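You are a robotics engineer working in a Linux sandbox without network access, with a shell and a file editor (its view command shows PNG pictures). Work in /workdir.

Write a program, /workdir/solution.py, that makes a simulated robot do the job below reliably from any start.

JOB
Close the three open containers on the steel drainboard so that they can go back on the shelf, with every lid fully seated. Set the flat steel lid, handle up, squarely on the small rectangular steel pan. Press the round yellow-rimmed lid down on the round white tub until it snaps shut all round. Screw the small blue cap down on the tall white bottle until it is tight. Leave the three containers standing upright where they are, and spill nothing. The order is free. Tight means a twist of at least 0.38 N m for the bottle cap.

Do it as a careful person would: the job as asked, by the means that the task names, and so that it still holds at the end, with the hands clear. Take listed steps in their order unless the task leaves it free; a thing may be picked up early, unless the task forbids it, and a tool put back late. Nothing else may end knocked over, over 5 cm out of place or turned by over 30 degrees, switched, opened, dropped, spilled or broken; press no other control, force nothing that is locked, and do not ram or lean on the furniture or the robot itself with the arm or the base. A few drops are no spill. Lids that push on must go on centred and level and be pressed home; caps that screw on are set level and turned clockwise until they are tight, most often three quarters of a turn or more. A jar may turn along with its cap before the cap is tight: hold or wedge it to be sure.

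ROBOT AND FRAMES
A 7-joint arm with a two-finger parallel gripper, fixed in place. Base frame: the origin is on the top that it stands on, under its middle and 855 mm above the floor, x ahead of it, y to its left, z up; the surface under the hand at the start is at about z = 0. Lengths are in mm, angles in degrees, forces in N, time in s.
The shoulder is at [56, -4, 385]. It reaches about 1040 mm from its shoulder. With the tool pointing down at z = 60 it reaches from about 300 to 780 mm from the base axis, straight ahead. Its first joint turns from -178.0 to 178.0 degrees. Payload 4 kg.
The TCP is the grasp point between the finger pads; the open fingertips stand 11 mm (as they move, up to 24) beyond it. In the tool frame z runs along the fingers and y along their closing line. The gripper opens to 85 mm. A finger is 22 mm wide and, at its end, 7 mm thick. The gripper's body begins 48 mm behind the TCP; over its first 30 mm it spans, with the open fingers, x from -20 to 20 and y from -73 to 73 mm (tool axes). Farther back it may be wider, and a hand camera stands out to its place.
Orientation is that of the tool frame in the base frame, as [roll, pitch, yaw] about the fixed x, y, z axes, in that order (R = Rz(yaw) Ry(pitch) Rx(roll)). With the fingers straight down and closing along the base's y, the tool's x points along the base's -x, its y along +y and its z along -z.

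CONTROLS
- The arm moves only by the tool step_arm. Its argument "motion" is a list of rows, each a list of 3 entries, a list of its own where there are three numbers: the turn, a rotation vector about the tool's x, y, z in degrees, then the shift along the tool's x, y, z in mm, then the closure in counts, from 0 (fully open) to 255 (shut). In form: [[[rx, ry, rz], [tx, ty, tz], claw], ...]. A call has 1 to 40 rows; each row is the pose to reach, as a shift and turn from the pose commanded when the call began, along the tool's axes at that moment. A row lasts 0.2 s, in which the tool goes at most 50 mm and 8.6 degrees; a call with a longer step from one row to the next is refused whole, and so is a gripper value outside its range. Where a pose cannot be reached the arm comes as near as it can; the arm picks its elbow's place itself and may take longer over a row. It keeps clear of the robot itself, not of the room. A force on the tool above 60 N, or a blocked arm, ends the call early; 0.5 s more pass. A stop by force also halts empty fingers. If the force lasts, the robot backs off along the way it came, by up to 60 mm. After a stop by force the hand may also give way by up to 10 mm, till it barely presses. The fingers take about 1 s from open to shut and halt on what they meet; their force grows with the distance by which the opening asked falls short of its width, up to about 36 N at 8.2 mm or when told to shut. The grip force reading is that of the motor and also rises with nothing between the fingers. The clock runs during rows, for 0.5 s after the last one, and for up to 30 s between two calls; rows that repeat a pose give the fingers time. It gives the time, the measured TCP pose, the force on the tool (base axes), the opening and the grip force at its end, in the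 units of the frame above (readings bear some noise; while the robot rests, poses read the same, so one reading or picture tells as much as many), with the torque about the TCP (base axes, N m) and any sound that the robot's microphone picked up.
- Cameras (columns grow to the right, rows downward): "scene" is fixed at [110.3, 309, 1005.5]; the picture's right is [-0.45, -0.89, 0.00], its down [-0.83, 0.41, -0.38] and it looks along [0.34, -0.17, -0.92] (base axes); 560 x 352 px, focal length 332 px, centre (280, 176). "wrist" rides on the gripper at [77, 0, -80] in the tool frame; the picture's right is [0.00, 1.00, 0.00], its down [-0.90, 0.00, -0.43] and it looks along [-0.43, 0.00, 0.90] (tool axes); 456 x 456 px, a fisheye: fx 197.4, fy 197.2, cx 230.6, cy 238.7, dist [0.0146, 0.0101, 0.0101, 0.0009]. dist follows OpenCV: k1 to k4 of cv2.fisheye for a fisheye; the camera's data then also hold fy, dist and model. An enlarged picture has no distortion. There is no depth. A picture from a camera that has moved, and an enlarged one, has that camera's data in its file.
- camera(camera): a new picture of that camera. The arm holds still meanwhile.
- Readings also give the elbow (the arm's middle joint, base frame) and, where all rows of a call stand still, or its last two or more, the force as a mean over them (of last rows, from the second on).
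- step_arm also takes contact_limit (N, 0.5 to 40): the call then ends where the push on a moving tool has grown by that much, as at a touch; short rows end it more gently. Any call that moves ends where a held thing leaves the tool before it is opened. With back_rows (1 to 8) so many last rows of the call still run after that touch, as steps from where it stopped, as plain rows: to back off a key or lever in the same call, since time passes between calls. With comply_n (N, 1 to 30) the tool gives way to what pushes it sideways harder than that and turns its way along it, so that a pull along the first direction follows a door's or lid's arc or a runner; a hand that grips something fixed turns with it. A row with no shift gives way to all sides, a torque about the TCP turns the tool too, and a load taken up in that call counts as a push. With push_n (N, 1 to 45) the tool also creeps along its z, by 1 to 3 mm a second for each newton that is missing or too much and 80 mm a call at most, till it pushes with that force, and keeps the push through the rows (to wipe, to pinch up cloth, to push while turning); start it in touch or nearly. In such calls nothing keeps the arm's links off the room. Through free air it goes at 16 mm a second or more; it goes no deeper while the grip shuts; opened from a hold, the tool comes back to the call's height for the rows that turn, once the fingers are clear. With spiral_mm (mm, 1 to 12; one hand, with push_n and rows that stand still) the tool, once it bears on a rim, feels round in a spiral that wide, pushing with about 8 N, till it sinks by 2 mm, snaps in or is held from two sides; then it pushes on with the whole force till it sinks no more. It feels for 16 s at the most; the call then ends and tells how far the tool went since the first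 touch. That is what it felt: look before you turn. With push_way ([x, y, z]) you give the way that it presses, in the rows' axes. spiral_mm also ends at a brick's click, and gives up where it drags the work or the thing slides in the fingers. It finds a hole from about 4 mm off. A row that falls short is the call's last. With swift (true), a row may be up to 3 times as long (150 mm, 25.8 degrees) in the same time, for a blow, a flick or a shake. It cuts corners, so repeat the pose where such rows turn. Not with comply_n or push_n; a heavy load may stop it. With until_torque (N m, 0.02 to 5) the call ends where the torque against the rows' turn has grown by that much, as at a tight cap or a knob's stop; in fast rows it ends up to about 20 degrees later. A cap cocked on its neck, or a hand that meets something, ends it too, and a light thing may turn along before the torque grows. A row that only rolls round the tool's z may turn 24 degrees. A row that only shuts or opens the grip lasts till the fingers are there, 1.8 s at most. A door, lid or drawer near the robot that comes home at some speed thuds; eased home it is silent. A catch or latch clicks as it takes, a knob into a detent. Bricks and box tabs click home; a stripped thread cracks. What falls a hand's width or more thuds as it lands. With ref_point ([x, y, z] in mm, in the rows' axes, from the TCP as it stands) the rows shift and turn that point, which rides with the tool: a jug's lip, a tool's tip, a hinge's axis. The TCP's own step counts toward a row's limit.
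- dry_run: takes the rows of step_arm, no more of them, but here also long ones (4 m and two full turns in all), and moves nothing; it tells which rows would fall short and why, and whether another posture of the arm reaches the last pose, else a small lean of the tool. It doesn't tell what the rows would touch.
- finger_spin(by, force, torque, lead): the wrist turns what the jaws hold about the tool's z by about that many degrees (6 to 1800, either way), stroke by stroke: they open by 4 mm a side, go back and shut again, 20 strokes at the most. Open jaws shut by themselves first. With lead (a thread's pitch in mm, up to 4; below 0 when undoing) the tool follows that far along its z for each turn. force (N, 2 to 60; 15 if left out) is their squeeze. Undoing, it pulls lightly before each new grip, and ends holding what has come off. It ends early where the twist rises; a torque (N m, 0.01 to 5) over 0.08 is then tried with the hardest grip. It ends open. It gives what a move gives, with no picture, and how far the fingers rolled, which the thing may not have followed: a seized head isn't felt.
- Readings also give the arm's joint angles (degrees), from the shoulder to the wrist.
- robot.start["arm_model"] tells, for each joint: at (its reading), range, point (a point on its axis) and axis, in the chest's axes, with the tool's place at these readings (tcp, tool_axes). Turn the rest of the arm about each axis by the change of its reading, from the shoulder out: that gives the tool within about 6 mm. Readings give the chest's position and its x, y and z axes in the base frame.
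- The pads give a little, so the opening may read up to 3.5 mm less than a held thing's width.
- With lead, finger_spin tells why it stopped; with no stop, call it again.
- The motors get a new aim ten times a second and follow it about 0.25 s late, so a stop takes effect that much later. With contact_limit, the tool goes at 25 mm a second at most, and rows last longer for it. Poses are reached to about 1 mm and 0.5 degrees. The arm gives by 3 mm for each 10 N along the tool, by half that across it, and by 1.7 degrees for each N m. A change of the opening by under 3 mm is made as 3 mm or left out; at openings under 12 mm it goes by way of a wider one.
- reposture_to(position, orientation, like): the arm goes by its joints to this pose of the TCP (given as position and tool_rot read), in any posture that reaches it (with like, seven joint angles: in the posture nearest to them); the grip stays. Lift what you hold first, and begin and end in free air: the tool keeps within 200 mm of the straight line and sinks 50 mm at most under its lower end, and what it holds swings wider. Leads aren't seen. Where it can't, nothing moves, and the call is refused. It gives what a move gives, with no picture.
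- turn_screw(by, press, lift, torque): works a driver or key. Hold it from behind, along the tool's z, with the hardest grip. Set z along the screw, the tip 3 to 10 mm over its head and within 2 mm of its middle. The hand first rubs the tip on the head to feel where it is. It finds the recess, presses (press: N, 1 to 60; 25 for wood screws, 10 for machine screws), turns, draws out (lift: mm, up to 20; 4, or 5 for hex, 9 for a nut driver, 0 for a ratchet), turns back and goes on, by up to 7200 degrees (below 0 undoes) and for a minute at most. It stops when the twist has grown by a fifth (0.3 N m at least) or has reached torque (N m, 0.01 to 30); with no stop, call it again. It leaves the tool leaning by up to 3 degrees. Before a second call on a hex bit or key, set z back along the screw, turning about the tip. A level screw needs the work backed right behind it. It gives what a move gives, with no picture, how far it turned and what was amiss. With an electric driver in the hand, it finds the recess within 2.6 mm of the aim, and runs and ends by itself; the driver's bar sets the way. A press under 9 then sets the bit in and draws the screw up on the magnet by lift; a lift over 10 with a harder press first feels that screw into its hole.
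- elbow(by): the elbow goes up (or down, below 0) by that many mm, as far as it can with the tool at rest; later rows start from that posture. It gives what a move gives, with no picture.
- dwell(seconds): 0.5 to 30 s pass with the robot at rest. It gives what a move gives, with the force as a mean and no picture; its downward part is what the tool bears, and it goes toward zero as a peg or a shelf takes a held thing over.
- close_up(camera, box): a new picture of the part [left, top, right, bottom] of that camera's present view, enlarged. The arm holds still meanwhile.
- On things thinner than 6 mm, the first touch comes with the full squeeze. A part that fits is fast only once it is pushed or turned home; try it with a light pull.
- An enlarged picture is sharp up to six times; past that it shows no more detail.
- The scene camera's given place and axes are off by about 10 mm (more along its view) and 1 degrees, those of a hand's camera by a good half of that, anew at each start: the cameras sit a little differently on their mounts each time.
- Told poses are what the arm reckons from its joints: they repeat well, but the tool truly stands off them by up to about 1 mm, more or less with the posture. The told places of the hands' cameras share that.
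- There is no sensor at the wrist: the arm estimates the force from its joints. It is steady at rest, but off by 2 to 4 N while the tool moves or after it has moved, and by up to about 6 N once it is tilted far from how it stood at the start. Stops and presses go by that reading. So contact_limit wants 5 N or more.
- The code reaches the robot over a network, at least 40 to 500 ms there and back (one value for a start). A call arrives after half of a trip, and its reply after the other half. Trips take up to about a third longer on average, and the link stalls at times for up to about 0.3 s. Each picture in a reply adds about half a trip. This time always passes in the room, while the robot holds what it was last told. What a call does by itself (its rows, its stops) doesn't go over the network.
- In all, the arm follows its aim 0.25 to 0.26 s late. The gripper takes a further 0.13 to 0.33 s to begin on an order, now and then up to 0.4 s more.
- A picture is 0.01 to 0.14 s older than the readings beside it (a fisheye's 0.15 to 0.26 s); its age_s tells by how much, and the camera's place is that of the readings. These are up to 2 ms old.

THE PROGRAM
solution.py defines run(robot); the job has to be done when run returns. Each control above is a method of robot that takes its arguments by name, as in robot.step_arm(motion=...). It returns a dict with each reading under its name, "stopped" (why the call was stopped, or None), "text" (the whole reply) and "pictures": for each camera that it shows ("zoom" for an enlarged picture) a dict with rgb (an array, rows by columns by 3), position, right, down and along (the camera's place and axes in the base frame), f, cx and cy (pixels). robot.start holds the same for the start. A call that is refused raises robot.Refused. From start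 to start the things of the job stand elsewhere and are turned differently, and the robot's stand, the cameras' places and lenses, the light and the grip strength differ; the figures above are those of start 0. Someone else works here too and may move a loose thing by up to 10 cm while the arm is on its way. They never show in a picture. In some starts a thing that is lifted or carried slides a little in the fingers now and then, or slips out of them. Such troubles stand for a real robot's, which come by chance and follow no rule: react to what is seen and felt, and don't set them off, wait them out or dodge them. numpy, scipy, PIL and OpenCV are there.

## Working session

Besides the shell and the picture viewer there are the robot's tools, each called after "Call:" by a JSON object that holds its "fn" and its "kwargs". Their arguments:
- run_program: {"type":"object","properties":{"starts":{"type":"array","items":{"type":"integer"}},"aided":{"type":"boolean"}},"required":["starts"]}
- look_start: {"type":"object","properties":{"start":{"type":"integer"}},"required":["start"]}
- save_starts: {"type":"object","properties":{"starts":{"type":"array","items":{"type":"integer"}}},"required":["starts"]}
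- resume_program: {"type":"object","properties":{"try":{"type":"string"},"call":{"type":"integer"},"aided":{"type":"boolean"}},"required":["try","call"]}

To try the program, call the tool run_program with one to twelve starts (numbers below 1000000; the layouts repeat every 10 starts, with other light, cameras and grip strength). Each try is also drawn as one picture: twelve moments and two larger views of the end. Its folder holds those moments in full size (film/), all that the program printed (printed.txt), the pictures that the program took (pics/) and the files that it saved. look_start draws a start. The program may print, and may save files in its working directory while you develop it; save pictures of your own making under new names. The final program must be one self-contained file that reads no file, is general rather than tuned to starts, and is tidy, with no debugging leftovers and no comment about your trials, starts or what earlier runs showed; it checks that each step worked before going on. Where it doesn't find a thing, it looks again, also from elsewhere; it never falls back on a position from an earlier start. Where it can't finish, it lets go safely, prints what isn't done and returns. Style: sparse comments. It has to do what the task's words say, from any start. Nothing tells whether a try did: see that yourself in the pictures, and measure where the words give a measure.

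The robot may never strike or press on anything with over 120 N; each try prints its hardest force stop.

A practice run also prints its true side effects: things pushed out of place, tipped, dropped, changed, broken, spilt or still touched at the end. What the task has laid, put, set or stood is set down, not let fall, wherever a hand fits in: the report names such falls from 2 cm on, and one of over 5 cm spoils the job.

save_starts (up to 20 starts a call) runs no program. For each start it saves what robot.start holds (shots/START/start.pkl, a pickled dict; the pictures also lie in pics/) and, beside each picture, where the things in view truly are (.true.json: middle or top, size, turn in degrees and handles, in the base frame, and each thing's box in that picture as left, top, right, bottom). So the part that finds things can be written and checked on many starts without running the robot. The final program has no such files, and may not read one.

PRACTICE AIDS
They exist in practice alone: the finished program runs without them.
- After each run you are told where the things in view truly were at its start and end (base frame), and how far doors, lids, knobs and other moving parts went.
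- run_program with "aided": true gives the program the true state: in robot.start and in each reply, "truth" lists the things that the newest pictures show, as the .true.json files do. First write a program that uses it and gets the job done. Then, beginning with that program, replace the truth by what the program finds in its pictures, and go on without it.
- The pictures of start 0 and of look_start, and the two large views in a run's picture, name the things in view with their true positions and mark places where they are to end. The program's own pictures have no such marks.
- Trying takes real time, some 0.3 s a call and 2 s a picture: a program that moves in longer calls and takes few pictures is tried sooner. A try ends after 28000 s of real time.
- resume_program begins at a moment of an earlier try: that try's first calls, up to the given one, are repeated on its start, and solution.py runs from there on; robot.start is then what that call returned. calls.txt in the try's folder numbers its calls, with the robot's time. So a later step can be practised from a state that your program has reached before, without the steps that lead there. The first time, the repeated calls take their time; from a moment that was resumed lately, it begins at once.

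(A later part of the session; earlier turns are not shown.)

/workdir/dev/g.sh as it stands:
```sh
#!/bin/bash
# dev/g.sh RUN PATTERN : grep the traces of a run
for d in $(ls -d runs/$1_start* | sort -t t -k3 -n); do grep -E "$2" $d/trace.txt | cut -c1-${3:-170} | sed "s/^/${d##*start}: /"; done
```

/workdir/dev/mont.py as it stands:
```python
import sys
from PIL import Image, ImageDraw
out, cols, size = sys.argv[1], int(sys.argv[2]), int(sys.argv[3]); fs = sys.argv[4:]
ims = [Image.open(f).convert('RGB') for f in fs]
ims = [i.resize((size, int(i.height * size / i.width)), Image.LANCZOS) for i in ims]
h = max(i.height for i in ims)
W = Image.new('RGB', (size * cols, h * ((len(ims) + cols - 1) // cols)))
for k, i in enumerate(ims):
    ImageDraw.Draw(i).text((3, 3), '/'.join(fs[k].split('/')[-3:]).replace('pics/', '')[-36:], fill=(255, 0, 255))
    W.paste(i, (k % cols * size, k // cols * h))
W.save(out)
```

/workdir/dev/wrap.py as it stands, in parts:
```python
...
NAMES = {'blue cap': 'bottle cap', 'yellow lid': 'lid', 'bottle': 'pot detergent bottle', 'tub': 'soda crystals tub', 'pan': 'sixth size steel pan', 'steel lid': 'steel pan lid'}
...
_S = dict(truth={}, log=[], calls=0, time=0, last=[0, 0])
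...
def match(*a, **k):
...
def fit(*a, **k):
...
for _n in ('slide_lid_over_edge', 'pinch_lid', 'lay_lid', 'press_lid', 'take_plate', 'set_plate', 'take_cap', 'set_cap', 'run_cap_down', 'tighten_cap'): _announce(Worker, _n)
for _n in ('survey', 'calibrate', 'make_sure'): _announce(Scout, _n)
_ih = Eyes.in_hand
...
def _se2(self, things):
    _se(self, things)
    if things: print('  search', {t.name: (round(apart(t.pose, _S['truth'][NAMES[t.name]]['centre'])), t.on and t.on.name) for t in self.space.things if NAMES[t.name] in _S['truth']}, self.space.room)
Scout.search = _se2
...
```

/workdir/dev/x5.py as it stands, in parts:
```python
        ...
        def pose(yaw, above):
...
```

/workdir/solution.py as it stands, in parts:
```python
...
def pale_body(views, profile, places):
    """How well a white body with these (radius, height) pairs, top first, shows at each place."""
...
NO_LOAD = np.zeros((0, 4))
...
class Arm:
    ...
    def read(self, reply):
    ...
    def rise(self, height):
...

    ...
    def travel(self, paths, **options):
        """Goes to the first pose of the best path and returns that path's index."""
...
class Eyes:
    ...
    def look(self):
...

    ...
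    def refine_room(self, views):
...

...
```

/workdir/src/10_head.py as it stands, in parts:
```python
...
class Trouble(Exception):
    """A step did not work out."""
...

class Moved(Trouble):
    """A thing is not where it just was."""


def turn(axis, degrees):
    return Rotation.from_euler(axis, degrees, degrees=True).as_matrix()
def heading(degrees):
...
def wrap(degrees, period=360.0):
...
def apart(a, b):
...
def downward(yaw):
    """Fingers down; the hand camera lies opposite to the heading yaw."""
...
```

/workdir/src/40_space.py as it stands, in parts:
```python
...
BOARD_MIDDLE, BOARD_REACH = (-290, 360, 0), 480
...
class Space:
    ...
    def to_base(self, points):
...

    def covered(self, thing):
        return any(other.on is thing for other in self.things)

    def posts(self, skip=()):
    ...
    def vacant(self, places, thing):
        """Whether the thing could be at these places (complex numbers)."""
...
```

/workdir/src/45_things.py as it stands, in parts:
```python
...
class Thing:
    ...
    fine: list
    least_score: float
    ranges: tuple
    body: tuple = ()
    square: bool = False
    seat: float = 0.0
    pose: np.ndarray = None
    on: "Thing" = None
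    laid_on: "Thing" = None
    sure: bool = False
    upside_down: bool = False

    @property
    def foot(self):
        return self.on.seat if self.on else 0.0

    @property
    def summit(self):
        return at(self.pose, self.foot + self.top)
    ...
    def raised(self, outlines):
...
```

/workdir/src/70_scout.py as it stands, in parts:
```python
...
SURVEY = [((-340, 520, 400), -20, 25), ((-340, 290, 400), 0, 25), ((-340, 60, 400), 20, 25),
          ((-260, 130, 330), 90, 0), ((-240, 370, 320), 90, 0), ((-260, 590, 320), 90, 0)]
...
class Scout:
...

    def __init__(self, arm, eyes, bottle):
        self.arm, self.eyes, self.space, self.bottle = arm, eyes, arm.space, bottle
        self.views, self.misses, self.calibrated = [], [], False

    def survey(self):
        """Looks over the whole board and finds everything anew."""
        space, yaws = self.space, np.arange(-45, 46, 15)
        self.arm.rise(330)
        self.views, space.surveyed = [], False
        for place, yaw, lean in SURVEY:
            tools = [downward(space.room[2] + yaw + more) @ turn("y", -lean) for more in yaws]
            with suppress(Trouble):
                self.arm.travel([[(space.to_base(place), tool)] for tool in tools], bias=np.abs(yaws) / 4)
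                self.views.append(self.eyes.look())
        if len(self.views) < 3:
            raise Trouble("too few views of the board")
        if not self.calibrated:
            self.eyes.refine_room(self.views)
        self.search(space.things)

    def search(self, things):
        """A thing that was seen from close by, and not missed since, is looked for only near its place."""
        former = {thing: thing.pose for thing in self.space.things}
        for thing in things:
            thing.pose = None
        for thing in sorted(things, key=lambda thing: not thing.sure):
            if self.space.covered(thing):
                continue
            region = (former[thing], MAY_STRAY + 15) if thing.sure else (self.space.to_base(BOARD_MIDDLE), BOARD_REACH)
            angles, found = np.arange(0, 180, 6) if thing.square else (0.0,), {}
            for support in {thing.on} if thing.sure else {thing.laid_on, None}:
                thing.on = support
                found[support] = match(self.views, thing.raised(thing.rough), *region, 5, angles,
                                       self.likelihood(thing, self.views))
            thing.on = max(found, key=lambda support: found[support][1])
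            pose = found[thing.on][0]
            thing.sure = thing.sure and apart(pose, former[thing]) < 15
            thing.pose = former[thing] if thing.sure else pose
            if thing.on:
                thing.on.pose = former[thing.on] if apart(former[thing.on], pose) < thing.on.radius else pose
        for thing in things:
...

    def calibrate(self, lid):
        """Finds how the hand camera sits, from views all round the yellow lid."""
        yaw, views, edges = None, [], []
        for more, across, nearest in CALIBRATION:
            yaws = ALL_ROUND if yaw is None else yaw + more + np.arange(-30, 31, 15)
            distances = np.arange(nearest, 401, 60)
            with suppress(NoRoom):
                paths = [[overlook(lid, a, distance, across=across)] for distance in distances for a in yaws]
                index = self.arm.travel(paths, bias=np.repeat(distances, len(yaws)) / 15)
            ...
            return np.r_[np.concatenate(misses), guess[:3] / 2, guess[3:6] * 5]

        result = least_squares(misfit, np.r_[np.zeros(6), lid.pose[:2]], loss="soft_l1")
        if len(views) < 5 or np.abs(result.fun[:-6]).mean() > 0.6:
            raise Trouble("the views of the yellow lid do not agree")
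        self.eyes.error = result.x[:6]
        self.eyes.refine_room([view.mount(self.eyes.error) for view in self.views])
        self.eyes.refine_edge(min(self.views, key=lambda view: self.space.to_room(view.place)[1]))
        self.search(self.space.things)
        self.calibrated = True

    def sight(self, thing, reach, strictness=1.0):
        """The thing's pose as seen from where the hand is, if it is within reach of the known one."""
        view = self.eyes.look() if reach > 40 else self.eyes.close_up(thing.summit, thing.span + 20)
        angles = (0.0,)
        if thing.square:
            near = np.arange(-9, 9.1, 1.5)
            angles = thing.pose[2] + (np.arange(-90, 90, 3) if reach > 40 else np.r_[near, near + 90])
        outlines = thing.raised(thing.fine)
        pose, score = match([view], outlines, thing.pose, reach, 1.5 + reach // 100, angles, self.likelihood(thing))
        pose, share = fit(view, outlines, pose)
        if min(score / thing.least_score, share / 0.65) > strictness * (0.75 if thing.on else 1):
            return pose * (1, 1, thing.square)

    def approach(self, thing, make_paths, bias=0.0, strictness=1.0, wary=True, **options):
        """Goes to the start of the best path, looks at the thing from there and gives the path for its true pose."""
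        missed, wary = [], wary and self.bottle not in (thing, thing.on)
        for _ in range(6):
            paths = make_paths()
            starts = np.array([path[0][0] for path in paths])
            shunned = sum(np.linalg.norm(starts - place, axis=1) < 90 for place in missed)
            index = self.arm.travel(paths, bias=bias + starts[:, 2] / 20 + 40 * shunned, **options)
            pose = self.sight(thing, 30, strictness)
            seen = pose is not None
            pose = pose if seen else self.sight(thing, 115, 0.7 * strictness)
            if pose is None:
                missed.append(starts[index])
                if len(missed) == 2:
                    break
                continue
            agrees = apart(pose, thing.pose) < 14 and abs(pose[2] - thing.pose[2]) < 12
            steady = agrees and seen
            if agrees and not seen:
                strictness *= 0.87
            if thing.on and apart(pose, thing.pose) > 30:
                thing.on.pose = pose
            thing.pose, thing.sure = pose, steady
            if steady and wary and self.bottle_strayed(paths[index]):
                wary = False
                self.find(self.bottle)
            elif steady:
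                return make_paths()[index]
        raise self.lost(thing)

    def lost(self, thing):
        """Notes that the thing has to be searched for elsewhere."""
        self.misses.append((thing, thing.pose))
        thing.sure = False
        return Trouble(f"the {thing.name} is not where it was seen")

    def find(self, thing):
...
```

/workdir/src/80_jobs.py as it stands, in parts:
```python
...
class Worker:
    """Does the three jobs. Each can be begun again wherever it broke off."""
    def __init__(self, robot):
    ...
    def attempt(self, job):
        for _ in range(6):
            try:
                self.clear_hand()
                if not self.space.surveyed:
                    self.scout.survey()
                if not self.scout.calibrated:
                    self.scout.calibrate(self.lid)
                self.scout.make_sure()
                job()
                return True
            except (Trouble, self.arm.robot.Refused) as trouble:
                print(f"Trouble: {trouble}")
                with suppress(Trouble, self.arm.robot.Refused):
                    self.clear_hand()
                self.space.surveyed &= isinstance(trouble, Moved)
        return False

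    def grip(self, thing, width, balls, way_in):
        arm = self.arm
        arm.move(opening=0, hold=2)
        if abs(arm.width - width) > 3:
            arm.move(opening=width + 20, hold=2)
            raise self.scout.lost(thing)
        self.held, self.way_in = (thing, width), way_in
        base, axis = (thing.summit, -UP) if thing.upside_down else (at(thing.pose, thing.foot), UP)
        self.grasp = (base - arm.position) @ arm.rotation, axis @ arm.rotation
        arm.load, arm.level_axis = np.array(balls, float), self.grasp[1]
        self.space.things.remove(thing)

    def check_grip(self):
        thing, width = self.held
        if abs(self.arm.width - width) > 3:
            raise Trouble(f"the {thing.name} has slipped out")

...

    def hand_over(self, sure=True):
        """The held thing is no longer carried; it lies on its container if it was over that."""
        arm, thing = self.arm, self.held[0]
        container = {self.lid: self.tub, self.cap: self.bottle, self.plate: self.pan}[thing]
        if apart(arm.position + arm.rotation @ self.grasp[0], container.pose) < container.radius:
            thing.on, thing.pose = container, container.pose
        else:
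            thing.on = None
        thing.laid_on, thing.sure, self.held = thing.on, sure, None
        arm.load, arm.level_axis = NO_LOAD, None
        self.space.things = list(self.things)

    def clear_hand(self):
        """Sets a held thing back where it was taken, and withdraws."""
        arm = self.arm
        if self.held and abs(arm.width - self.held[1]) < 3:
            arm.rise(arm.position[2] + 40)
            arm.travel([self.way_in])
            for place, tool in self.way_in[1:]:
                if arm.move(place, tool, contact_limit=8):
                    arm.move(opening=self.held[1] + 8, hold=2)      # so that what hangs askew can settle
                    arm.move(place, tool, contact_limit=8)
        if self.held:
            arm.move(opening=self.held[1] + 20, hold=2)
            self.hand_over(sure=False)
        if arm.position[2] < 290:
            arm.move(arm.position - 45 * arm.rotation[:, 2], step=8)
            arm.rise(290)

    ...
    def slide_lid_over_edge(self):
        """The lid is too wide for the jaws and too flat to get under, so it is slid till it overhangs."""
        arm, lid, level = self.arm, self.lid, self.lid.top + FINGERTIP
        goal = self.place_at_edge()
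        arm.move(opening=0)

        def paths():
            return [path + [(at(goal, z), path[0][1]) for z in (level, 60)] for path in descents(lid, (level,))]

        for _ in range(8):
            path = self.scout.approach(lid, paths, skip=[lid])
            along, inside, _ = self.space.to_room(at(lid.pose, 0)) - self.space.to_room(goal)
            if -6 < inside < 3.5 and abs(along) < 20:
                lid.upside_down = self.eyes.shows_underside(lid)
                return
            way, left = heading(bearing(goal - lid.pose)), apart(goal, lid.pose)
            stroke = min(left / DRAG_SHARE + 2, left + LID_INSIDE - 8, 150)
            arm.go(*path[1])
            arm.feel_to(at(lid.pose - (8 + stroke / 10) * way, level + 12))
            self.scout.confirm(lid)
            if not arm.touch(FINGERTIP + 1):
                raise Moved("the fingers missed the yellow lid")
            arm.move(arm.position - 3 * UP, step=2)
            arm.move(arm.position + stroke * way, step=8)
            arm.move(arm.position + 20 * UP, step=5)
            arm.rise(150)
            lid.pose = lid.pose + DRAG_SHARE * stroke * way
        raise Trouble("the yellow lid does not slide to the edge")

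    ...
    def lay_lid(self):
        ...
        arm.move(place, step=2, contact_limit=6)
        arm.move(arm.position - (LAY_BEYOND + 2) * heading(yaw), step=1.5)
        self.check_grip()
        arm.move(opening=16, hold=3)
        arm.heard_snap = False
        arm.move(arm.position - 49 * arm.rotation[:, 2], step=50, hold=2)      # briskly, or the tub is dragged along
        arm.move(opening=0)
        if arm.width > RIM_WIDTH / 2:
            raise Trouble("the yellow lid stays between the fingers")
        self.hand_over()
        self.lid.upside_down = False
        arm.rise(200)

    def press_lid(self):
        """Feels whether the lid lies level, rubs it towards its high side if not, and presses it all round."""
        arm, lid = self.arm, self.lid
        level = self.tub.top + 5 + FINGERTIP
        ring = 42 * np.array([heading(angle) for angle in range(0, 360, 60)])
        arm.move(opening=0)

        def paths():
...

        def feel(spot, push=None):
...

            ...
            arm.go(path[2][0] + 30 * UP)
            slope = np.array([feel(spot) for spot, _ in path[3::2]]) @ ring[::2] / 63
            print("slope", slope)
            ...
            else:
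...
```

```bash
cd /workdir && dev/g.sh 045 'in hand yellow|== laid|refused|posture off|^tub' 150; for s in 45 49; do echo == $s; grep -n -A32 'press_lid' runs/045_start$s/trace.txt | cut -c1-170 | head -40; done
```

```text
3:   [202] in hand yellow lid: shift [-1.4 -2.8  1.9] tilt 7 true 11 err [-1.4 -3.8  1.9] w 9.2
3:   [206] in hand yellow lid: shift [-0.1 -0.2 -0.1] tilt 13 true 14 err [ 0.  -1.4  0.1] w 9.2
3:   == laid [  0.   0. 107.] tilt 0 tub moved [-9.8  1.1  0. ]
3: tub True [109.9 109.9 109.9 109.8 109.7 109.9 109.8]
29:   [57] posture off 9 [-62.2  -4.2 -25.8 125.4  -2.1  58.4 -37.4] [-52.9  -3.9 -17.2 125.5  -1.4  58.5 -38.3]
29:   [198] refused reposture_to it found no way there; nothing moved [-154.5539935157832, -3.789489501078414, -89.36356855119573, 116.17640312473968, 35.
29:   [199] posture off 18 [-154.6   -3.8  -89.4  116.2   35.6  102.4  111.1] [-136.2    1.9  -77.6  116.3   35.8  107.2  103.4]
29:   [199] refused reposture_to it found no way there; nothing moved [-144.4571297908708, -33.73642287490312, -100.672864412264, 116.97943639448567, 55.3
29:   [200] posture off 12 [-144.5  -33.7 -100.7  117.    55.3  117.   142.5] [-141.8  -43.2  -88.9  117.    54.2  106.6  150.7]
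29:   [205] in hand yellow lid: shift [2.1 0.8 0.3] tilt 10 true 10 err [-1.9  0.1  1.3] w 9.2
29:   [207] in hand yellow lid: shift [1.7 1.  0.6] tilt 11 true 11 err [-2.8  0.   1.3] w 9.2
29:   == laid [  0.   0. 107.] tilt 0 tub moved [-2. -1.  0.]
29: tub True [110.1 110.1 109.9 109.9 109.9 109.9 109.9]
41:   [202] in hand yellow lid: shift [-1.3  0.2 -0. ] tilt 10 true 10 err [-0.5 -0.4 -0.3] w 9.4
41:   [206] in hand yellow lid: shift [-1.7  0.3  0.1] tilt 11 true 11 err [-0.6  0.   0.7] w 9.4
41:   == laid [  0.   0. 107.] tilt 0 tub moved [0. 0. 0.]
41: tub True [111.6 112.2 112.  111.8 111.7 111.6 111.5]
42:   [182] in hand yellow lid: shift [-1.6  0.5  0.3] tilt 9 true 10 err [-1.2  0.7  1.5] w 9.2
42:   [184] in hand yellow lid: shift [-1.2  1.  -0.3] tilt 12 true 12 err [-1.4  0.6  1.2] w 9.2
42:   == laid [  0.   0. 107.] tilt 0 tub moved [-1.9 -0.5  0. ]
42: tub True [110.  110.3 110.3 110.1 110.  109.8 110.3]
45:   [187] in hand yellow lid: shift [-0.7 -0.6  5.6] tilt 10 true 11 err [-0.8 -1.2  0.8] w 9.2
45:   [191] in hand yellow lid: shift [-0.7 -0.3  5. ] tilt 11 true 13 err [-0.5 -0.4  0.4] w 9.2
45:   == laid [  0.9   0.5 110. ] tilt 3 tub moved [-2.2 -0.1  0. ]
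45:   [437] refused reposture_to it found no way there; nothing moved [75.38687773100348, 1.5546088940455896, 12.842913011763073, 108.07184616852604, 25.1
45:   [629] refused reposture_to it found no way there; nothing moved [79.8330940182888, 15.226787199666017, 11.295193532536626, 103.34580854276523, -13.6
45:   [630] posture off 10 [ 79.8  15.2  11.3 103.3 -13.7  75.8 -38.7] [ 71.9  15.3   1.1 103.  -11.3  75.2 -42. ]
45:   [734] refused reposture_to it found no way there; nothing moved [79.93768489220375, 15.443079675230203, 14.382257299888845, 99.63116449524273, 1.643
45:   [735] posture off 16 [79.9 15.4 14.4 99.6  1.6 77.  42.7] [67.3 15.6 -2.  99.1  5.5 77.5 37.9]
49:   [54] posture off 11 [ 109.3    4.7  148.9  125.7   -2.9   58.4 -123.8] [  98.1    6.   139.   125.9   -4.6   58.7 -121.8]
49:   [199] refused reposture_to it found no way there; nothing moved [29.687435542954535, 15.347148921786378, 83.81992739736901, 126.90842934931, 11.8488
49:   [200] posture off 42 [ 29.7  15.3  83.8 126.9  11.8  76.7  94.6] [ 71.2 -14.3 102.2 126.9  25.3  87.   59.9]
49:   [202] posture off 10 [ 67.4   2.1  91.8 132.9  50.8  97.5  97.1] [ 65.3  12.1  98.3 133.2  50.   87.6 105.7]
49:   [203] refused reposture_to it found no way there; nothing moved [60.05904917491828, 35.309054930541414, 51.518572719777616, 134.79706620989077, 73.8
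49:   [209] in hand yellow lid: shift [9.7 0.8 4.8] tilt 10 true 11 err [-1.3  0.   0.2] w 9.2
49:   [211] in hand yellow lid: shift [9.3 0.9 5.2] tilt 11 true 12 err [-1.2  0.5  1.2] w 9.2
49:   == laid [  1.  -1. 110.] tilt 4 tub moved [-3. -1.  0.]
49:   [768] posture off 8 [ 124.9   -1.2  134.1  125.   -10.8   42.9 -167.3] [ 116.7   -1.3  125.6  125.   -10.6   43.  -167.4]
49:   [770] posture off 9 [  90.7   -2.1  128.2  123.9  -33.5   63.5 -155.5] [  82.7   -2.3  119.7  124.1  -33.4   63.  -156.1]
49:   [771] posture off 9 [  76.3    1.2  137.7  131.2  -47.1   90.2 -136. ] [  67.1    1.8  128.5  131.3  -47.4   90.6 -136. ]
== 45
28:[201] t347 press_lid
29-  [212] t367 sight yellow lid r30 FAIL sc 0.02 sh 0.00 err [-189.6 -391.6   -0. ] z 110.0 tilt 3 cam 150
30-  [213] t367 sight yellow lid r115 FAIL sc 0.04 sh 0.00 err [-311.6 -384.1   -0. ] z 110.0 tilt 3 cam 150
31-  [218] t377 sight yellow lid r30 FAIL sc 0.02 sh 0.00 err [-236.1 -369.1   -0. ] z 110.0 tilt 3 cam 150
32-  [219] t377 sight yellow lid r115 FAIL sc 0.04 sh 0.00 err [-311.6 -389.1   -0. ] z 110.0 tilt 3 cam 150
33-Trouble: the yellow lid is not where it was seen
34-[221] t381 survey
35-  search {'yellow lid': (99, None), 'blue cap': (1, None), 'tub': (2, None), 'pan': (2, None), 'steel lid': (2, None), 'bottle': (1, None)} [ 651.  -143.4    0.5]
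36-[265] t458 make_sure
37-  [270] t467 sight yellow lid r30 FAIL sc 0.05 sh 0.08 err [105.2  -7.3   0. ] z 110.0 tilt 3 cam 149
38-  [271] t467 sight yellow lid r115 FAIL sc 0.13 sh 0.16 err [103.3 -79.7  -0. ] z 110.0 tilt 3 cam 149
39-  [275] t475 sight yellow lid r30 FAIL sc 0.06 sh 0.09 err [97.9 22.8 -0. ] z 110.0 tilt 3 cam 210
40-  [276] t475 sight yellow lid r115 FAIL sc 0.14 sh 0.12 err [ 59.6 -61.2  -0. ] z 110.0 tilt 3 cam 210
41-Trouble: the yellow lid is not where it was seen
42-  search {'yellow lid': (98, None), 'blue cap': (1, None), 'tub': (2, None), 'pan': (2, None), 'steel lid': (2, None), 'bottle': (1, None)} [ 651.  -143.4    0.5]
43-  [279] t478 sight yellow lid r30 FAIL sc 0.11 sh 0.19 err [ 78.9 -70.3  -0. ] z 110.0 tilt 3 cam 209
44-  [280] t478 sight yellow lid r115 FAIL sc 0.14 sh 0.07 err [ 66.1 -82.4  -0. ] z 110.0 tilt 3 cam 209
45-  [286] t490 sight yellow lid r30 FAIL sc 0.11 sh 0.17 err [ 78.4 -70.5  -0. ] z 110.0 tilt 3 cam 149
46-  [287] t490 sight yellow lid r115 FAIL sc 0.13 sh 0.07 err [ 67.9 -80.7  -0. ] z 110.0 tilt 3 cam 149
47-Trouble: the yellow lid is not where it was seen
48-  search {'yellow lid': (103, None), 'blue cap': (1, None), 'tub': (2, None), 'pan': (2, None), 'steel lid': (2, None), 'bottle': (1, None)} [ 651.  -143.4    0.5]
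49-  [294] t502 sight yellow lid r30 FAIL sc 0.08 sh 0.07 err [  21.  -105.3   -0. ] z 110.0 tilt 3 cam 149
50-  [295] t502 sight yellow lid r115 FAIL sc 0.16 sh 0.14 err [  33.6 -100.3    0. ] z 110.0 tilt 3 cam 149
51-  [300] t510 sight yellow lid r30 FAIL sc 0.11 sh 0.13 err [  35.3 -107.8    0. ] z 110.0 tilt 3 cam 210
52-  [301] t510 sight yellow lid r115 FAIL sc 0.16 sh 0.15 err [ 37.1 -98.8   0. ] z 110.0 tilt 3 cam 210
53-Trouble: the yellow lid is not where it was seen
54-  search {'yellow lid': (429, None), 'blue cap': (1, None), 'tub': (2, None), 'pan': (2, None), 'steel lid': (2, None), 'bottle': (1, None)} [ 651.  -143.4    0.5]
55-  [306] t516 sight tub r30 FAIL sc 0.44 sh 0.59 err [-3.8 -5.3  0. ] z 54.0 tilt 0 cam 236
56-  [307] t516 sight tub r115 ok sc 0.47 sh 0.59 err [-2.4 -6.2  0. ] z 54.0 tilt 0 cam 236
57-  [310] t520 sight tub r30 ok sc 0.45 sh 0.57 err [-3.3 -5.2  0. ] z 54.0 tilt 0 cam 237
58-[310] t520 slide_lid_over_edge
59-Trouble: no room for the arm
60-[314] t528 survey
== 49
39:[220] t380 press_lid
40-  [228] t395 sight yellow lid r30 FAIL sc 0.04 sh 0.02 err [-231.9 -182.9    0. ] z 110.0 tilt 4 cam 149
41-  [229] t395 sight yellow lid r115 FAIL sc 0.07 sh 0.00 err [-151.1 -266.3    0. ] z 110.0 tilt 4 cam 149
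42-  [238] t414 sight yellow lid r30 FAIL sc 0.05 sh 0.06 err [-230.9 -153.5    0. ] z 110.0 tilt 4 cam 149
43-  [239] t414 sight yellow lid r115 FAIL sc 0.06 sh 0.00 err [-231.1 -153.8    0. ] z 110.0 tilt 4 cam 149
44-Trouble: the yellow lid is not where it was seen
45-[242] t421 survey
46-  search {'yellow lid': (93, None), 'blue cap': (0, None), 'tub': (3, None), 'pan': (1, None), 'steel lid': (0, None), 'bottle': (1, None)} [ 287.4 -560.4  -45. ]
47-[280] t483 make_sure
48-  [288] t496 sight yellow lid r30 FAIL sc 0.04 sh 0.06 err [ 79.2 -71.8   0. ] z 110.0 tilt 4 cam 210
49-  [289] t496 sight yellow lid r115 FAIL sc 0.11 sh 0.12 err [   7. -179.    0.] z 110.0 tilt 4 cam 210
50-  [294] t504 sight yellow lid r30 FAIL sc 0.04 sh 0.05 err [ 79.3 -72.2   0. ] z 110.0 tilt 4 cam 210
51-  [295] t504 sight yellow lid r115 FAIL sc 0.11 sh 0.06 err [   8.  -183.2    0. ] z 110.0 tilt 4 cam 210
52-Trouble: the yellow lid is not where it was seen
53-  search {'yellow lid': (108, None), 'blue cap': (0, None), 'tub': (3, None), 'pan': (1, None), 'steel lid': (0, None), 'bottle': (1, None)} [ 287.4 -560.4  -45. ]
54-  [303] t522 sight yellow lid r30 FAIL sc 0.10 sh 0.12 err [-24.5 115.    0. ] z 110.0 tilt 4 cam 149
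55-  [304] t522 sight yellow lid r115 FAIL sc 0.13 sh 0.12 err [-77.3  76.3   0. ] z 110.0 tilt 4 cam 149
56-  [309] t529 sight yellow lid r30 FAIL sc 0.10 sh 0.11 err [-25.4 112.7   0. ] z 110.0 tilt 4 cam 209
57-  [310] t529 sight yellow lid r115 FAIL sc 0.13 sh 0.12 err [-82.2  75.2   0. ] z 110.0 tilt 4 cam 209
58-Trouble: the yellow lid is not where it was seen
59-  search {'yellow lid': (389, None), 'blue cap': (0, None), 'tub': (3, None), 'pan': (1, None), 'steel lid': (0, None), 'bottle': (1, None)} [ 287.4 -560.4  -45. ]
60-  [319] t545 sight yellow lid r30 FAIL sc 0.03 sh 0.03 err [ -96.3 -364.4    0. ] z 110.0 tilt 4 cam 209
61-  [320] t545 sight yellow lid r115 FAIL sc 0.11 sh 0.12 err [ -10.4 -279.2    0. ] z 110.0 tilt 4 cam 209
62-  [326] t554 sight yellow lid r30 FAIL sc 0.03 sh 0.02 err [ -84.2 -330.9    0. ] z 110.0 tilt 4 cam 290
63-  [327] t554 sight yellow lid r115 FAIL sc 0.09 sh 0.05 err [ -23.4 -270.9    0. ] z 110.0 tilt 4 cam 290
64-Trouble: the yellow lid is not where it was seen
65-  search {'yellow lid': (94, None), 'blue cap': (0, None), 'tub': (3, None), 'pan': (1, None), 'steel lid': (0, None), 'bottle': (1, None)} [ 287.4 -560.4  -45. ]
66-  [332] t564 sight tub r30 FAIL sc 0.47 sh 0.57 err [-3.9 -5.2  0. ] z 54.0 tilt 0 cam 237
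67-  [333] t564 sight tub r115 ok sc 0.50 sh 0.60 err [ 4.3 -3.4  0. ] z 54.0 tilt 0 cam 237
68-  [336] t567 sight tub r30 ok sc 0.47 sh 0.59 err [-6.2 -0.9  0. ] z 54.0 tilt 0 cam 237
69-[336] t567 slide_lid_over_edge
70-Trouble: no room for the arm
71-[339] t573 survey
```

```bash
cd /workdir && cut -c1-190 runs/045_start41/trace.txt | head -60
```

```text
[0] t0 survey
  search {'yellow lid': (3, None), 'blue cap': (4, None), 'tub': (1, None), 'pan': (3, None), 'steel lid': (5, None), 'bottle': (5, None)} [ 656.  -205.     0.5]
[39] t63 calibrate
  search {'yellow lid': (3, None), 'blue cap': (1, None), 'tub': (4, None), 'pan': (3, None), 'steel lid': (7, None), 'bottle': (159, None)} [ 651.  -197.6   -0.5]
  cal [ 2.7 -0.4 -0.2  0.1 -0.   0.4]
[78] t120 make_sure
  [83] t130 sight bottle r30 FAIL sc 0.13 sh 0.26 err [-128.5   24.    -0. ] z 119.0 tilt 0 cam 368
  [84] t130 sight bottle r115 FAIL sc 0.18 sh 0.22 err [-42.6 -42.3  -0. ] z 119.0 tilt 0 cam 368
  [89] t138 sight bottle r30 FAIL sc 0.13 sh 0.35 err [-134.1   22.8   -0. ] z 119.0 tilt 0 cam 328
  [90] t138 sight bottle r115 FAIL sc 0.16 sh 0.23 err [-67.   11.8  -0. ] z 119.0 tilt 0 cam 328
Trouble: the bottle is not where it was seen
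  [96] t146 sight steel lid r30 ok sc 0.38 sh 0.94 err [ 0.7 -0.1  0.3] z 18.0 tilt 0 cam 163
  [100] t151 sight pan r30 ok sc 0.45 sh 0.88 err [ 0.9  0.4 -0.2] z 33.0 tilt 0 cam 245
  [105] t156 sight tub r30 ok sc 0.50 sh 0.91 err [ 1.1 -0.5 -0. ] z 54.0 tilt 0 cam 236
  [109] t161 sight blue cap r30 ok sc 0.61 sh 1.00 err [ 0.2  0.2 -0. ] z 9.0 tilt 0 cam 188
  !! moved pot detergent bottle [346.0, 81.0, 119.0] [364.0, 24.0, 119.0]
  [113] t166 sight yellow lid r30 ok sc 0.60 sh 1.00 err [ 0.7 -0.5  0. ] z 5.0 tilt 0 cam 150
  search {'yellow lid': (1, None), 'blue cap': (0, None), 'tub': (1, None), 'pan': (1, None), 'steel lid': (1, None), 'bottle': (58, None)} [ 651.  -197.6   -0.5]
  [116] t170 sight bottle r30 FAIL sc 0.11 sh 0.26 err [-28.7  56.5   0. ] z 119.0 tilt 0 cam 298
  [117] t170 sight bottle r115 FAIL sc 0.41 sh 0.38 err [-0.1  0.8  0. ] z 119.0 tilt 0 cam 298
  [121] t176 sight bottle r30 FAIL sc 0.11 sh 0.27 err [-5.6 60.   0. ] z 119.0 tilt 0 cam 298
  [122] t176 sight bottle r115 FAIL sc 0.40 sh 0.40 err [-0.1  0.8  0. ] z 119.0 tilt 0 cam 298
Trouble: the bottle is not where it was seen
  search {'yellow lid': (1, None), 'blue cap': (0, None), 'tub': (1, None), 'pan': (1, None), 'steel lid': (1, None), 'bottle': (231, None)} [ 651.  -197.6   -0.5]
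  [125] t181 sight bottle r30 FAIL sc 0.13 sh 0.17 err [-157.7  160.2    0. ] z 119.0 tilt 0 cam 298
  [126] t181 sight bottle r115 FAIL sc 0.23 sh 0.25 err [-59.8 210.3   0. ] z 119.0 tilt 0 cam 298
  [132] t189 sight bottle r30 FAIL sc 0.14 sh 0.17 err [-155.2  161.     0. ] z 119.0 tilt 0 cam 298
  [133] t189 sight bottle r115 FAIL sc 0.17 sh 0.32 err [-55.  200.7   0. ] z 119.0 tilt 0 cam 298
Trouble: the bottle is not where it was seen
  search {'yellow lid': (1, None), 'blue cap': (0, None), 'tub': (1, None), 'pan': (1, None), 'steel lid': (1, None), 'bottle': (193, None)} [ 651.  -197.6   -0.5]
  [139] t196 sight tub r30 ok sc 0.52 sh 0.97 err [ 0.8  0.1 -0. ] z 54.0 tilt 0 cam 237
[139] t196 slide_lid_over_edge
  [144] t205 sight yellow lid r30 ok sc 0.60 sh 1.00 err [ 0.6 -0.4 -0. ] z 5.0 tilt 0 cam 150
  !! moved pot detergent bottle [364.0, 24.0, 119.0] [361.0, 38.0, 119.0]
  [151] t215 sight yellow lid r12 ok sc 0.45 sh 0.75 err [ 0.4 -0.4  0. ] z 5.0 tilt 0 cam 46
  [161] t232 sight yellow lid r30 ok sc 0.60 sh 1.00 err [ 1.1 -0.3  0. ] z 5.0 tilt 0 cam 150
  [165] t239 sight yellow lid r12 ok sc 0.46 sh 0.77 err [ 0.9 -0.2  0. ] z 5.0 tilt 0 cam 46
  [175] t253 sight yellow lid r30 ok sc 0.60 sh 1.00 err [ 0.5 -0.6 -0. ] z 5.0 tilt 0 cam 149
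[176] t253 pinch_lid
  [184] t265 sight yellow lid r12 ok sc 0.54 sh 0.65 err [-0.6 -4.3  0. ] z 5.0 tilt 0 cam 170
[194] t287 lay_lid
  [201] t296 sight tub r12 ok sc 0.52 sh 0.90 err [-0.2 -1.6 -0. ] z 54.0 tilt 0 cam 230
  [202] in hand yellow lid: shift [-1.3  0.2 -0. ] tilt 10 true 10 err [-0.5 -0.4 -0.3] w 9.4
  [206] in hand yellow lid: shift [-1.7  0.3  0.1] tilt 11 true 11 err [-0.6  0.   0.7] w 9.4
  == laid [  0.   0. 107.] tilt 0 tub moved [0. 0. 0.]
[216] t316 press_lid
  [223] t328 sight yellow lid r30 ok sc 0.60 sh 1.00 err [ 0.2 -0.2 -0. ] z 107.0 tilt 0 cam 251
  [233] step_arm ['heard: snap'] None [639.1, 136.7, 150.2] 0.0
slope [-0.1  0.1  0. ]
tub True [111.6 112.2 112.  111.8 111.7 111.6 111.5]
[285] t448 make_sure
  !! moved soda crystals tub [597.0, 137.0, 54.0] [573.0, 146.0, 54.0]
  [291] t456 sight bottle r30 FAIL sc 0.11 sh 0.22 err [-200.6   95.5    0. ] z 119.0 tilt 0 cam 328
  [292] t456 sight bottle r115 FAIL sc 0.13 sh 0.17 err [-79.7 -13.9   0. ] z 119.0 tilt 0 cam 328
  [297] t462 sight bottle r30 FAIL sc 0.09 sh 0.23 err [-201.7   68.9    0. ] z 119.0 tilt 0 cam 368
  [298] t462 sight bottle r115 FAIL sc 0.12 sh 0.17 err [-146.7  115.6    0. ] z 119.0 tilt 0 cam 368
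Trouble: the bottle is not where it was seen
  search {'yellow lid': (26, 'tub'), 'blue cap': (0, None), 'tub': (26, None), 'pan': (1, None), 'steel lid': (1, None), 'bottle': (44, None)} [ 651.  -197.6   -0.5]
  [302] t468 sight bottle r30 FAIL sc 0.13 sh 0.20 err [-27.5  47.9   0. ] z 119.0 tilt 0 cam 298
  [303] t468 sight bottle r115 ok sc 0.55 sh 0.51 err [ 0.4 -0.5 -0. ] z 119.0 tilt 0 cam 298
```

View /workdir/runs/045_start41/film.png

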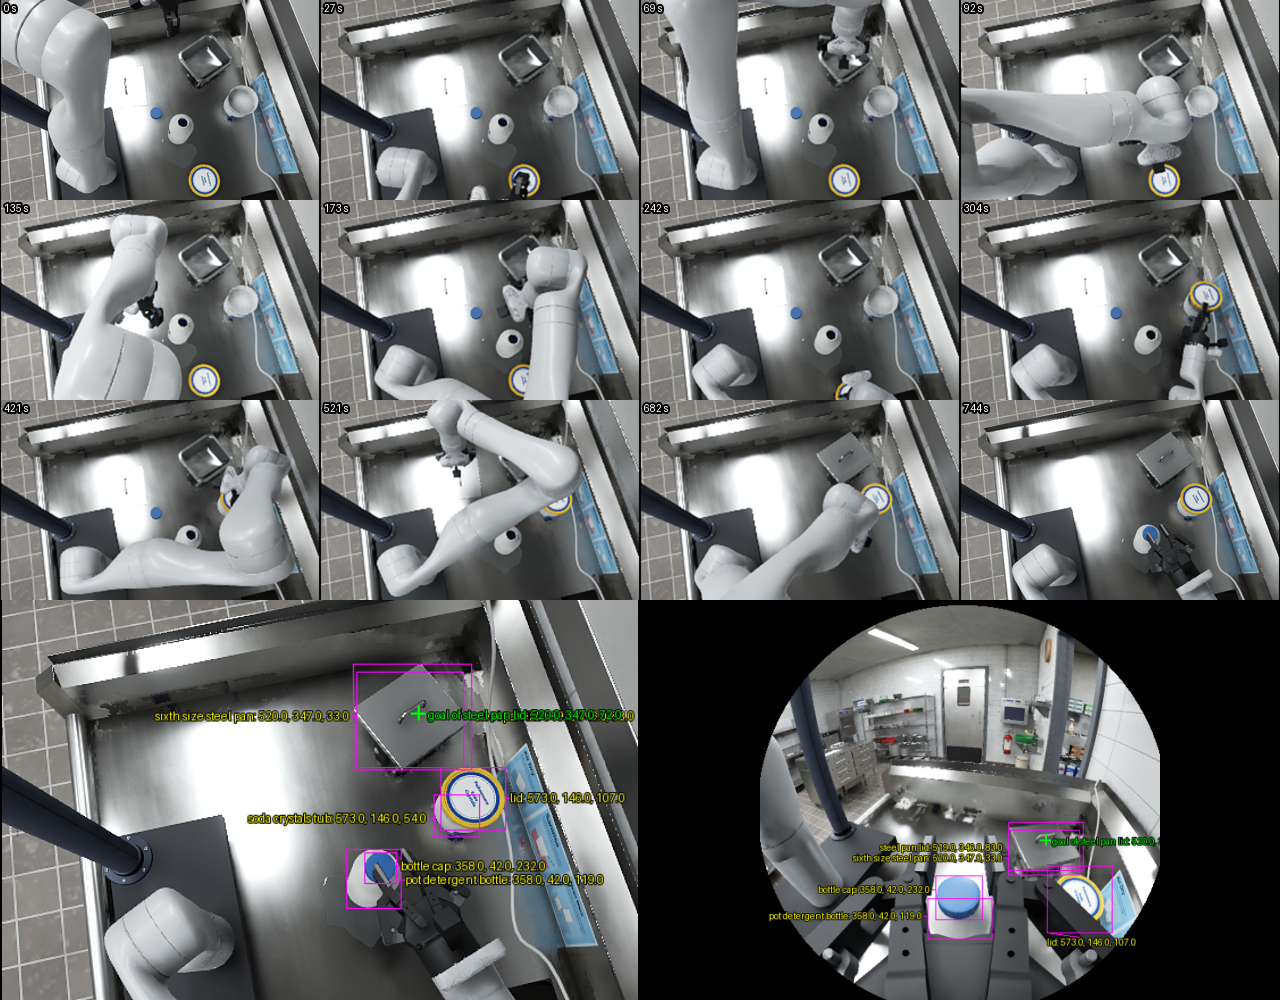

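```bash
cd /workdir && cut -c1-190 runs/045_start41/trace.txt | sed -n 60,100p; ls runs/045_start41/pics | grep png | head -12; python dev/mont.py /tmp/m.png 3 456 $(ls runs/045_start41/pics/*wrist.png | sed -n 2,7p)
```

```text
  [303] t468 sight bottle r115 ok sc 0.55 sh 0.51 err [ 0.4 -0.5 -0. ] z 119.0 tilt 0 cam 298
  [306] t471 sight bottle r30 ok sc 0.54 sh 0.93 err [0.7 0.2 0. ] z 119.0 tilt 0 cam 298
  [311] t478 sight pan r30 ok sc 0.46 sh 0.89 err [ 1.7  0.6 -0.2] z 33.0 tilt 0 cam 245
[311] t478 take_plate
  [316] t486 sight steel lid r30 ok sc 0.38 sh 0.93 err [ 0.4 -0.2  0.4] z 18.0 tilt 0 cam 164
  [323] t496 sight steel lid r12 FAIL sc 0.03 sh 0.37 err [-67.7 -35.6   1.9] z 18.0 tilt 0 cam 61
Trouble: the steel lid is no longer in its place
[325] t500 make_sure
  [329] t506 sight pan r30 ok sc 0.45 sh 0.83 err [ 1.2  0.5 -0.2] z 33.0 tilt 0 cam 245
[329] t506 take_plate
  [335] t513 sight steel lid r30 FAIL sc 0.20 sh 0.36 err [-35.1   4.1  -0.4] z 18.0 tilt 0 cam 164
  [336] t513 sight steel lid r115 ok sc 0.27 sh 0.68 err [ 0.5  0.  -0.3] z 18.0 tilt 0 cam 164
  [341] t518 sight steel lid r30 ok sc 0.40 sh 0.98 err [ 0.4 -1.  -0.6] z 18.0 tilt 0 cam 163
  [346] t527 sight steel lid r12 ok sc 0.27 sh 0.67 err [ 0.8  0.6 -0.7] z 18.0 tilt 0 cam 61
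  [363] t557 sight pan r30 ok sc 0.29 sh 0.52 err [ 1.2 -0.1  0.3] z 33.0 tilt 0 cam 185
  roll 0 true 0
[365] t560 set_plate
  [374] t578 sight steel lid r30 ok sc 0.37 sh 0.89 err [ 1.  -0.1 -0. ] z 83.0 tilt 0 cam 228
plate [-1.2 -1.  -0.3]
[376] t581 make_sure
  [381] t590 sight bottle r30 ok sc 0.54 sh 0.93 err [ 0.4  0.3 -0. ] z 119.0 tilt 0 cam 298
[381] t590 take_cap
  [388] t602 sight blue cap r30 ok sc 0.61 sh 1.00 err [ 0.2  0.5 -0. ] z 9.0 tilt 0 cam 128
  bottle strayed?
  [395] t610 sight bottle r30 ok sc 0.54 sh 0.92 err [0.5 0.5 0. ] z 119.0 tilt 0 cam 298
  [400] t619 sight blue cap r30 ok sc 0.61 sh 1.00 err [ 0.  0. -0.] z 9.0 tilt 0 cam 128
  [406] t627 sight blue cap r12 ok sc 0.58 sh 0.75 err [ 0.6 -0.4 -0. ] z 9.0 tilt 0 cam 55
[412] t636 set_cap
  [418] t644 sight bottle r30 ok sc 0.54 sh 0.90 err [ 0.1  0.2 -0. ] z 119.0 tilt 0 cam 298
  [420] in hand blue cap: shift [ 0.4 -0.5 -1.4] tilt 0 true 0 err [ 0.9  0.1 -1.2] w 44.5
set True [0.1 0.2 1.5]
  == set_cap: turned 0 cap [361.0, 38.0, 235.0] tilt 0 bottle [361.0, 38.0] yaw 115.0
[427] t657 run_cap_down
  [433] t664 sight blue cap r30 ok sc 0.61 sh 1.00 err [ 0.6  0.3 -0. ] z 235.0 tilt 0 cam 352
  [437] t668 sight blue cap r12 ok sc 0.54 sh 0.57 err [ 0.5 -2.8 -0. ] z 235.0 tilt 0 cam 277
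stroke [ 0.4 -0.4 -1.5] [ 0.1 -0.5  0.1] 44.9
stroke [ 0.7 -0.1 -1.4] [-0.4  0.   0.2] 44.9
  == run_cap_down: turned 247 cap [361.0, 38.0, 232.0] tilt 0 bottle [361.0, 38.0] yaw 106.0
[452] t697 tighten_cap
  [459] t705 sight blue cap r30 ok sc 0.61 sh 1.00 err [1.4 0.5 0. ] z 232.0 tilt 0 cam 352
  [469] t723 sight blue cap r12 ok sc 0.57 sh 0.94 err [ 1.6 -1.   0. ] z 232.0 tilt 0 cam 315
000_scene.png
000_wrist.png
006_wrist.png
012_wrist.png
019_wrist.png
033_wrist.png
038_wrist.png
048_wrist.png
058_zoom.png
064_zoom.png
070_zoom.png
080_zoom.png
```

View /tmp/m.png

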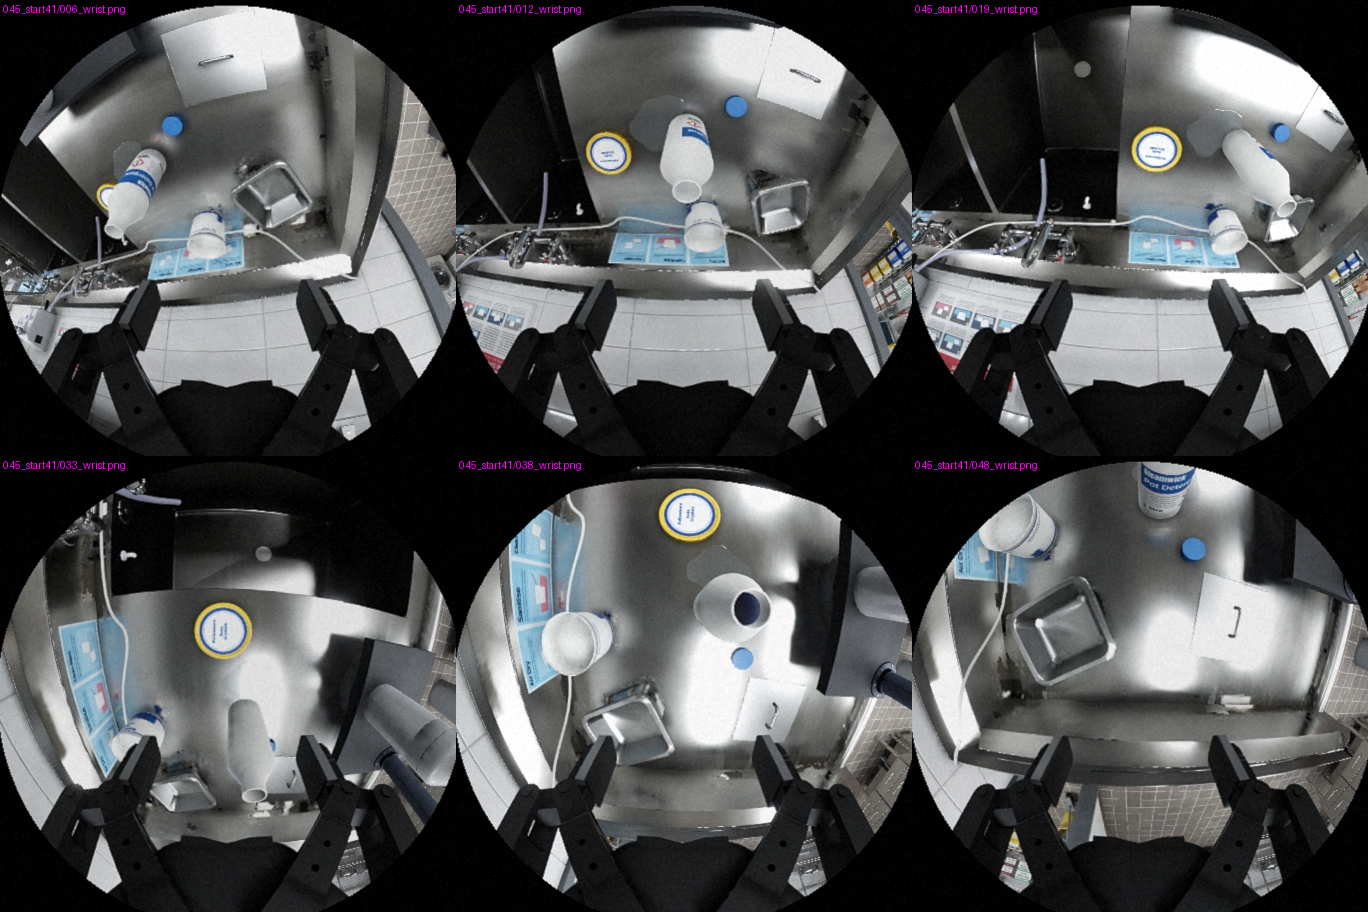

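```bash
cd /workdir && python - <<'E'
p='src/70_scout.py'; s=open(p).read()
a=s.index('    def __init__(self, arm, eyes, bottle):'); b=s.index('    def calibrate(')
s=s[:a]+'''    def __init__(self, arm, eyes, bottle):
        self.arm, self.eyes, self.space, self.bottle = arm, eyes, arm.space, bottle
        self.views, self.misses, self.calibrated = [], [], False

    def take_stock(self, lid):
        """Makes sure of every thing from close by. The arm stays high till it has seen the bottle."""
        space, self.views = self.space, []
        if not self.calibrated:
            self.survey()
            self.eyes.refine_room(self.views)
            self.search(space.things)
        self.secure(self.bottle)
        space.charted = True
        others = [thing for thing in space.things if self.bottle not in (thing, thing.on)]
        if not self.calibrated:
            self.calibrate(lid)
            self.search(others)
        for thing in sorted(others, key=lambda thing: -thing.top):
            if not thing.on:
                with suppress(Trouble):
                    self.secure(thing)

    def secure(self, thing):
        """Finds the thing, or the lid that covers it; searches the board if it is missing."""
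        for _ in range(5):
            if self.space.uppermost(thing).missing:
                self.search([self.space.uppermost(thing)])
            try:
                return self.find(self.space.uppermost(thing))
            except NoRoom:
                self.lost(self.space.uppermost(thing))
            except Trouble as trouble:
                print(f"Trouble: {trouble}")
        raise Trouble(f"the {thing.name} is not to be found")

    def survey(self):
        """Takes views of the whole board."""
        space, yaws = self.space, np.arange(-45, 46, 15)
        self.arm.rise(330)
        for place, yaw, lean in SURVEY:
            tools = [downward(space.room[2] + yaw + more) @ turn("y", -lean) for more in yaws]
            with suppress(Trouble):
                self.arm.travel([[(space.to_base(place), tool)] for tool in tools], bias=np.abs(yaws) / 4)
                self.views.append(self.eyes.look())
        if len(self.views) < 3:
            raise Trouble("too few views of the board")

    def search(self, things):
        """Looks for these things all over the board, but less where they were missed."""
        if not self.views:
            self.survey()
        for thing in things:
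            thing.pose = None
        for thing in things:
            angles, found = np.arange(0, 180, 6) if thing.square else (0.0,), {}
            for support in {None, thing.taken_for}:
                thing.on = support
                found[support] = match(self.views, thing.raised(thing.rough), self.space.to_base(BOARD_MIDDLE),
                                       BOARD_REACH, 5, angles, self.likelihood(thing, self.views, self.misses))
            thing.on = max(found, key=lambda support: found[support][1])
            thing.pose, thing.missing = found[thing.on][0], False

    def likelihood(self, thing, views=(), misses=()):
        def bonus(places):
            score = -2.0 * ~self.space.vacant(places, thing)
            score -= sum(0.25 * (np.abs(places - complex(*pose[:2])) < 40) for who, pose in misses if who is thing)
            return score + (pale_body(views, thing.body, places) if views and thing.body else 0)
        return bonus

'''+s[b:]
s=s.replace('''        self.search(self.space.things)
        self.calibrated''','''        self.calibrated''')
s=s.replace("thing.pose, thing.sure = pose, steady","thing.pose = pose")
s=s.replace("        thing.sure = False\n","        thing.missing = True\n")
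s=s.replace('''        pose, share = fit(view, outlines, pose)
        if min(score / thing.least_score, share / 0.65) > strictness''','''        pose, share = fit(view, outlines, pose)
        if min(score / thing.least_score, share / (0.45 if reach > 40 else 0.65)) > strictness''')
s=s.replace("raise Moved(","raise Trouble(")
open(p,'w').write(s)
p='src/40_space.py'; s=open(p).read()
s=s.replace('''    def covered(self, thing):
        return any(other.on is thing for other in self.things)
''','''    def uppermost(self, thing):
        return next((other for other in self.things if other.on is thing), thing)
''').replace('surveyed','charted')
open(p,'w').write(s)
p='src/45_things.py'; s=open(p).read()
s=s.replace('''    laid_on: "Thing" = None
    sure: bool = False
''','''    taken_for: "Thing" = None
    missing: bool = False
''')
open(p,'w').write(s)
p='src/10_head.py'; s=open(p).read()
s=s.replace('''class Moved(Trouble):
    """A thing is not where it just was."""


''','')
open(p,'w').write(s)
p='src/80_jobs.py'; s=open(p).read()
a=s.index('                if not self.space.surveyed:'); b=s.index('                job()')
s=s[:a]+'''                if not self.space.charted:
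                    self.scout.take_stock(self.lid)
'''+s[b:]
s=s.replace("                self.space.surveyed &= isinstance(trouble, Moved)\n","                self.space.charted = False\n")
s=s.replace("Moved","Trouble")
s=s.replace('''        self.held, self.way_in = (thing, width), way_in
''','''        self.held, self.way_in = (thing, width), way_in
        thing.taken_for = {self.lid: self.tub, self.cap: self.bottle, self.plate: self.pan}[thing]
''')
a=s.index('    def hand_over('); b=s.index('    def clear_hand(')
s=s[:a]+'''    def hand_over(self, position):
        """The held thing was let go with the TCP at this position; it lies on its container if it was over that."""
        arm, thing = self.arm, self.held[0]
        container, thing.on = thing.taken_for, None
        if apart(position + arm.rotation @ self.grasp[0], container.pose) < container.radius:
            thing.on, thing.pose = container, container.pose
        self.held, arm.load, arm.level_axis = None, NO_LOAD, None
        self.space.things = list(self.things)

'''+s[b:]
s=s.replace("self.hand_over(sure=False)","self.hand_over(arm.position)")
s=s.replace('''            raise Trouble("the yellow lid stays between the fingers")
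        self.hand_over()''','''            raise Trouble("the yellow lid stays between the fingers")
        self.hand_over(place)''')
s=s.replace("self.hand_over()","self.hand_over(arm.position)")
s=s.replace("ring = 42 * np.array([heading(angle) for angle in range(0, 360, 60)])","ring = 42 * np.array([heading(angle) for angle in (0, 120, 240)])")
s=s.replace("for spot, _ in path[3::2]]) @ ring[::2] / 63","for spot, _ in path[3:]]) @ ring / 63")
open(p,'w').write(s)
p='dev/wrap.py'; s=open(p).read()
s=s.replace("'make_sure'","'take_stock'")
s=s.replace("    if things: print('  search', {t.name: (round(apart(t.pose, _S['truth'][NAMES[t.name]]['centre'])), t.on and t.on.name) for t in self.space.things if","    _S['log'].append(dict(name='search', reach='search', things=[t.name for t in things], room=self.space.room.copy(), truth=dict(_S['truth']), error=self.eyes.error, views=[(v.picture, v.visible.astype(bool)) for v in self.views]))\n    print('  search', {t.name: (round(apart(t.pose, _S['truth'][NAMES[t.name]]['centre'])), t.on and t.on.name) for t in things if")
open(p,'w').write(s)
E
grep -n "sure\b\|surveyed\|Moved" src/*.py; cat > dev/x20.py <<'E'

def _stop(self):
    raise KeyboardInterrupt
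def _only(robot):
    w = Worker(robot)
    w.scout.survey(); w.eyes.refine_room(w.scout.views); w.scout.search(w.space.things)
    print('ok')
_run = _only
E
cat src/*.py dev/wrap.py dev/x20.py > solution.py
```

```text
src/30_view.py:200:    """A measure of how clearly the picture shows the contour of a convex set of points."""
src/70_scout.py:28:        """Makes sure of every thing from close by. The arm stays high till it has seen the bottle."""
```

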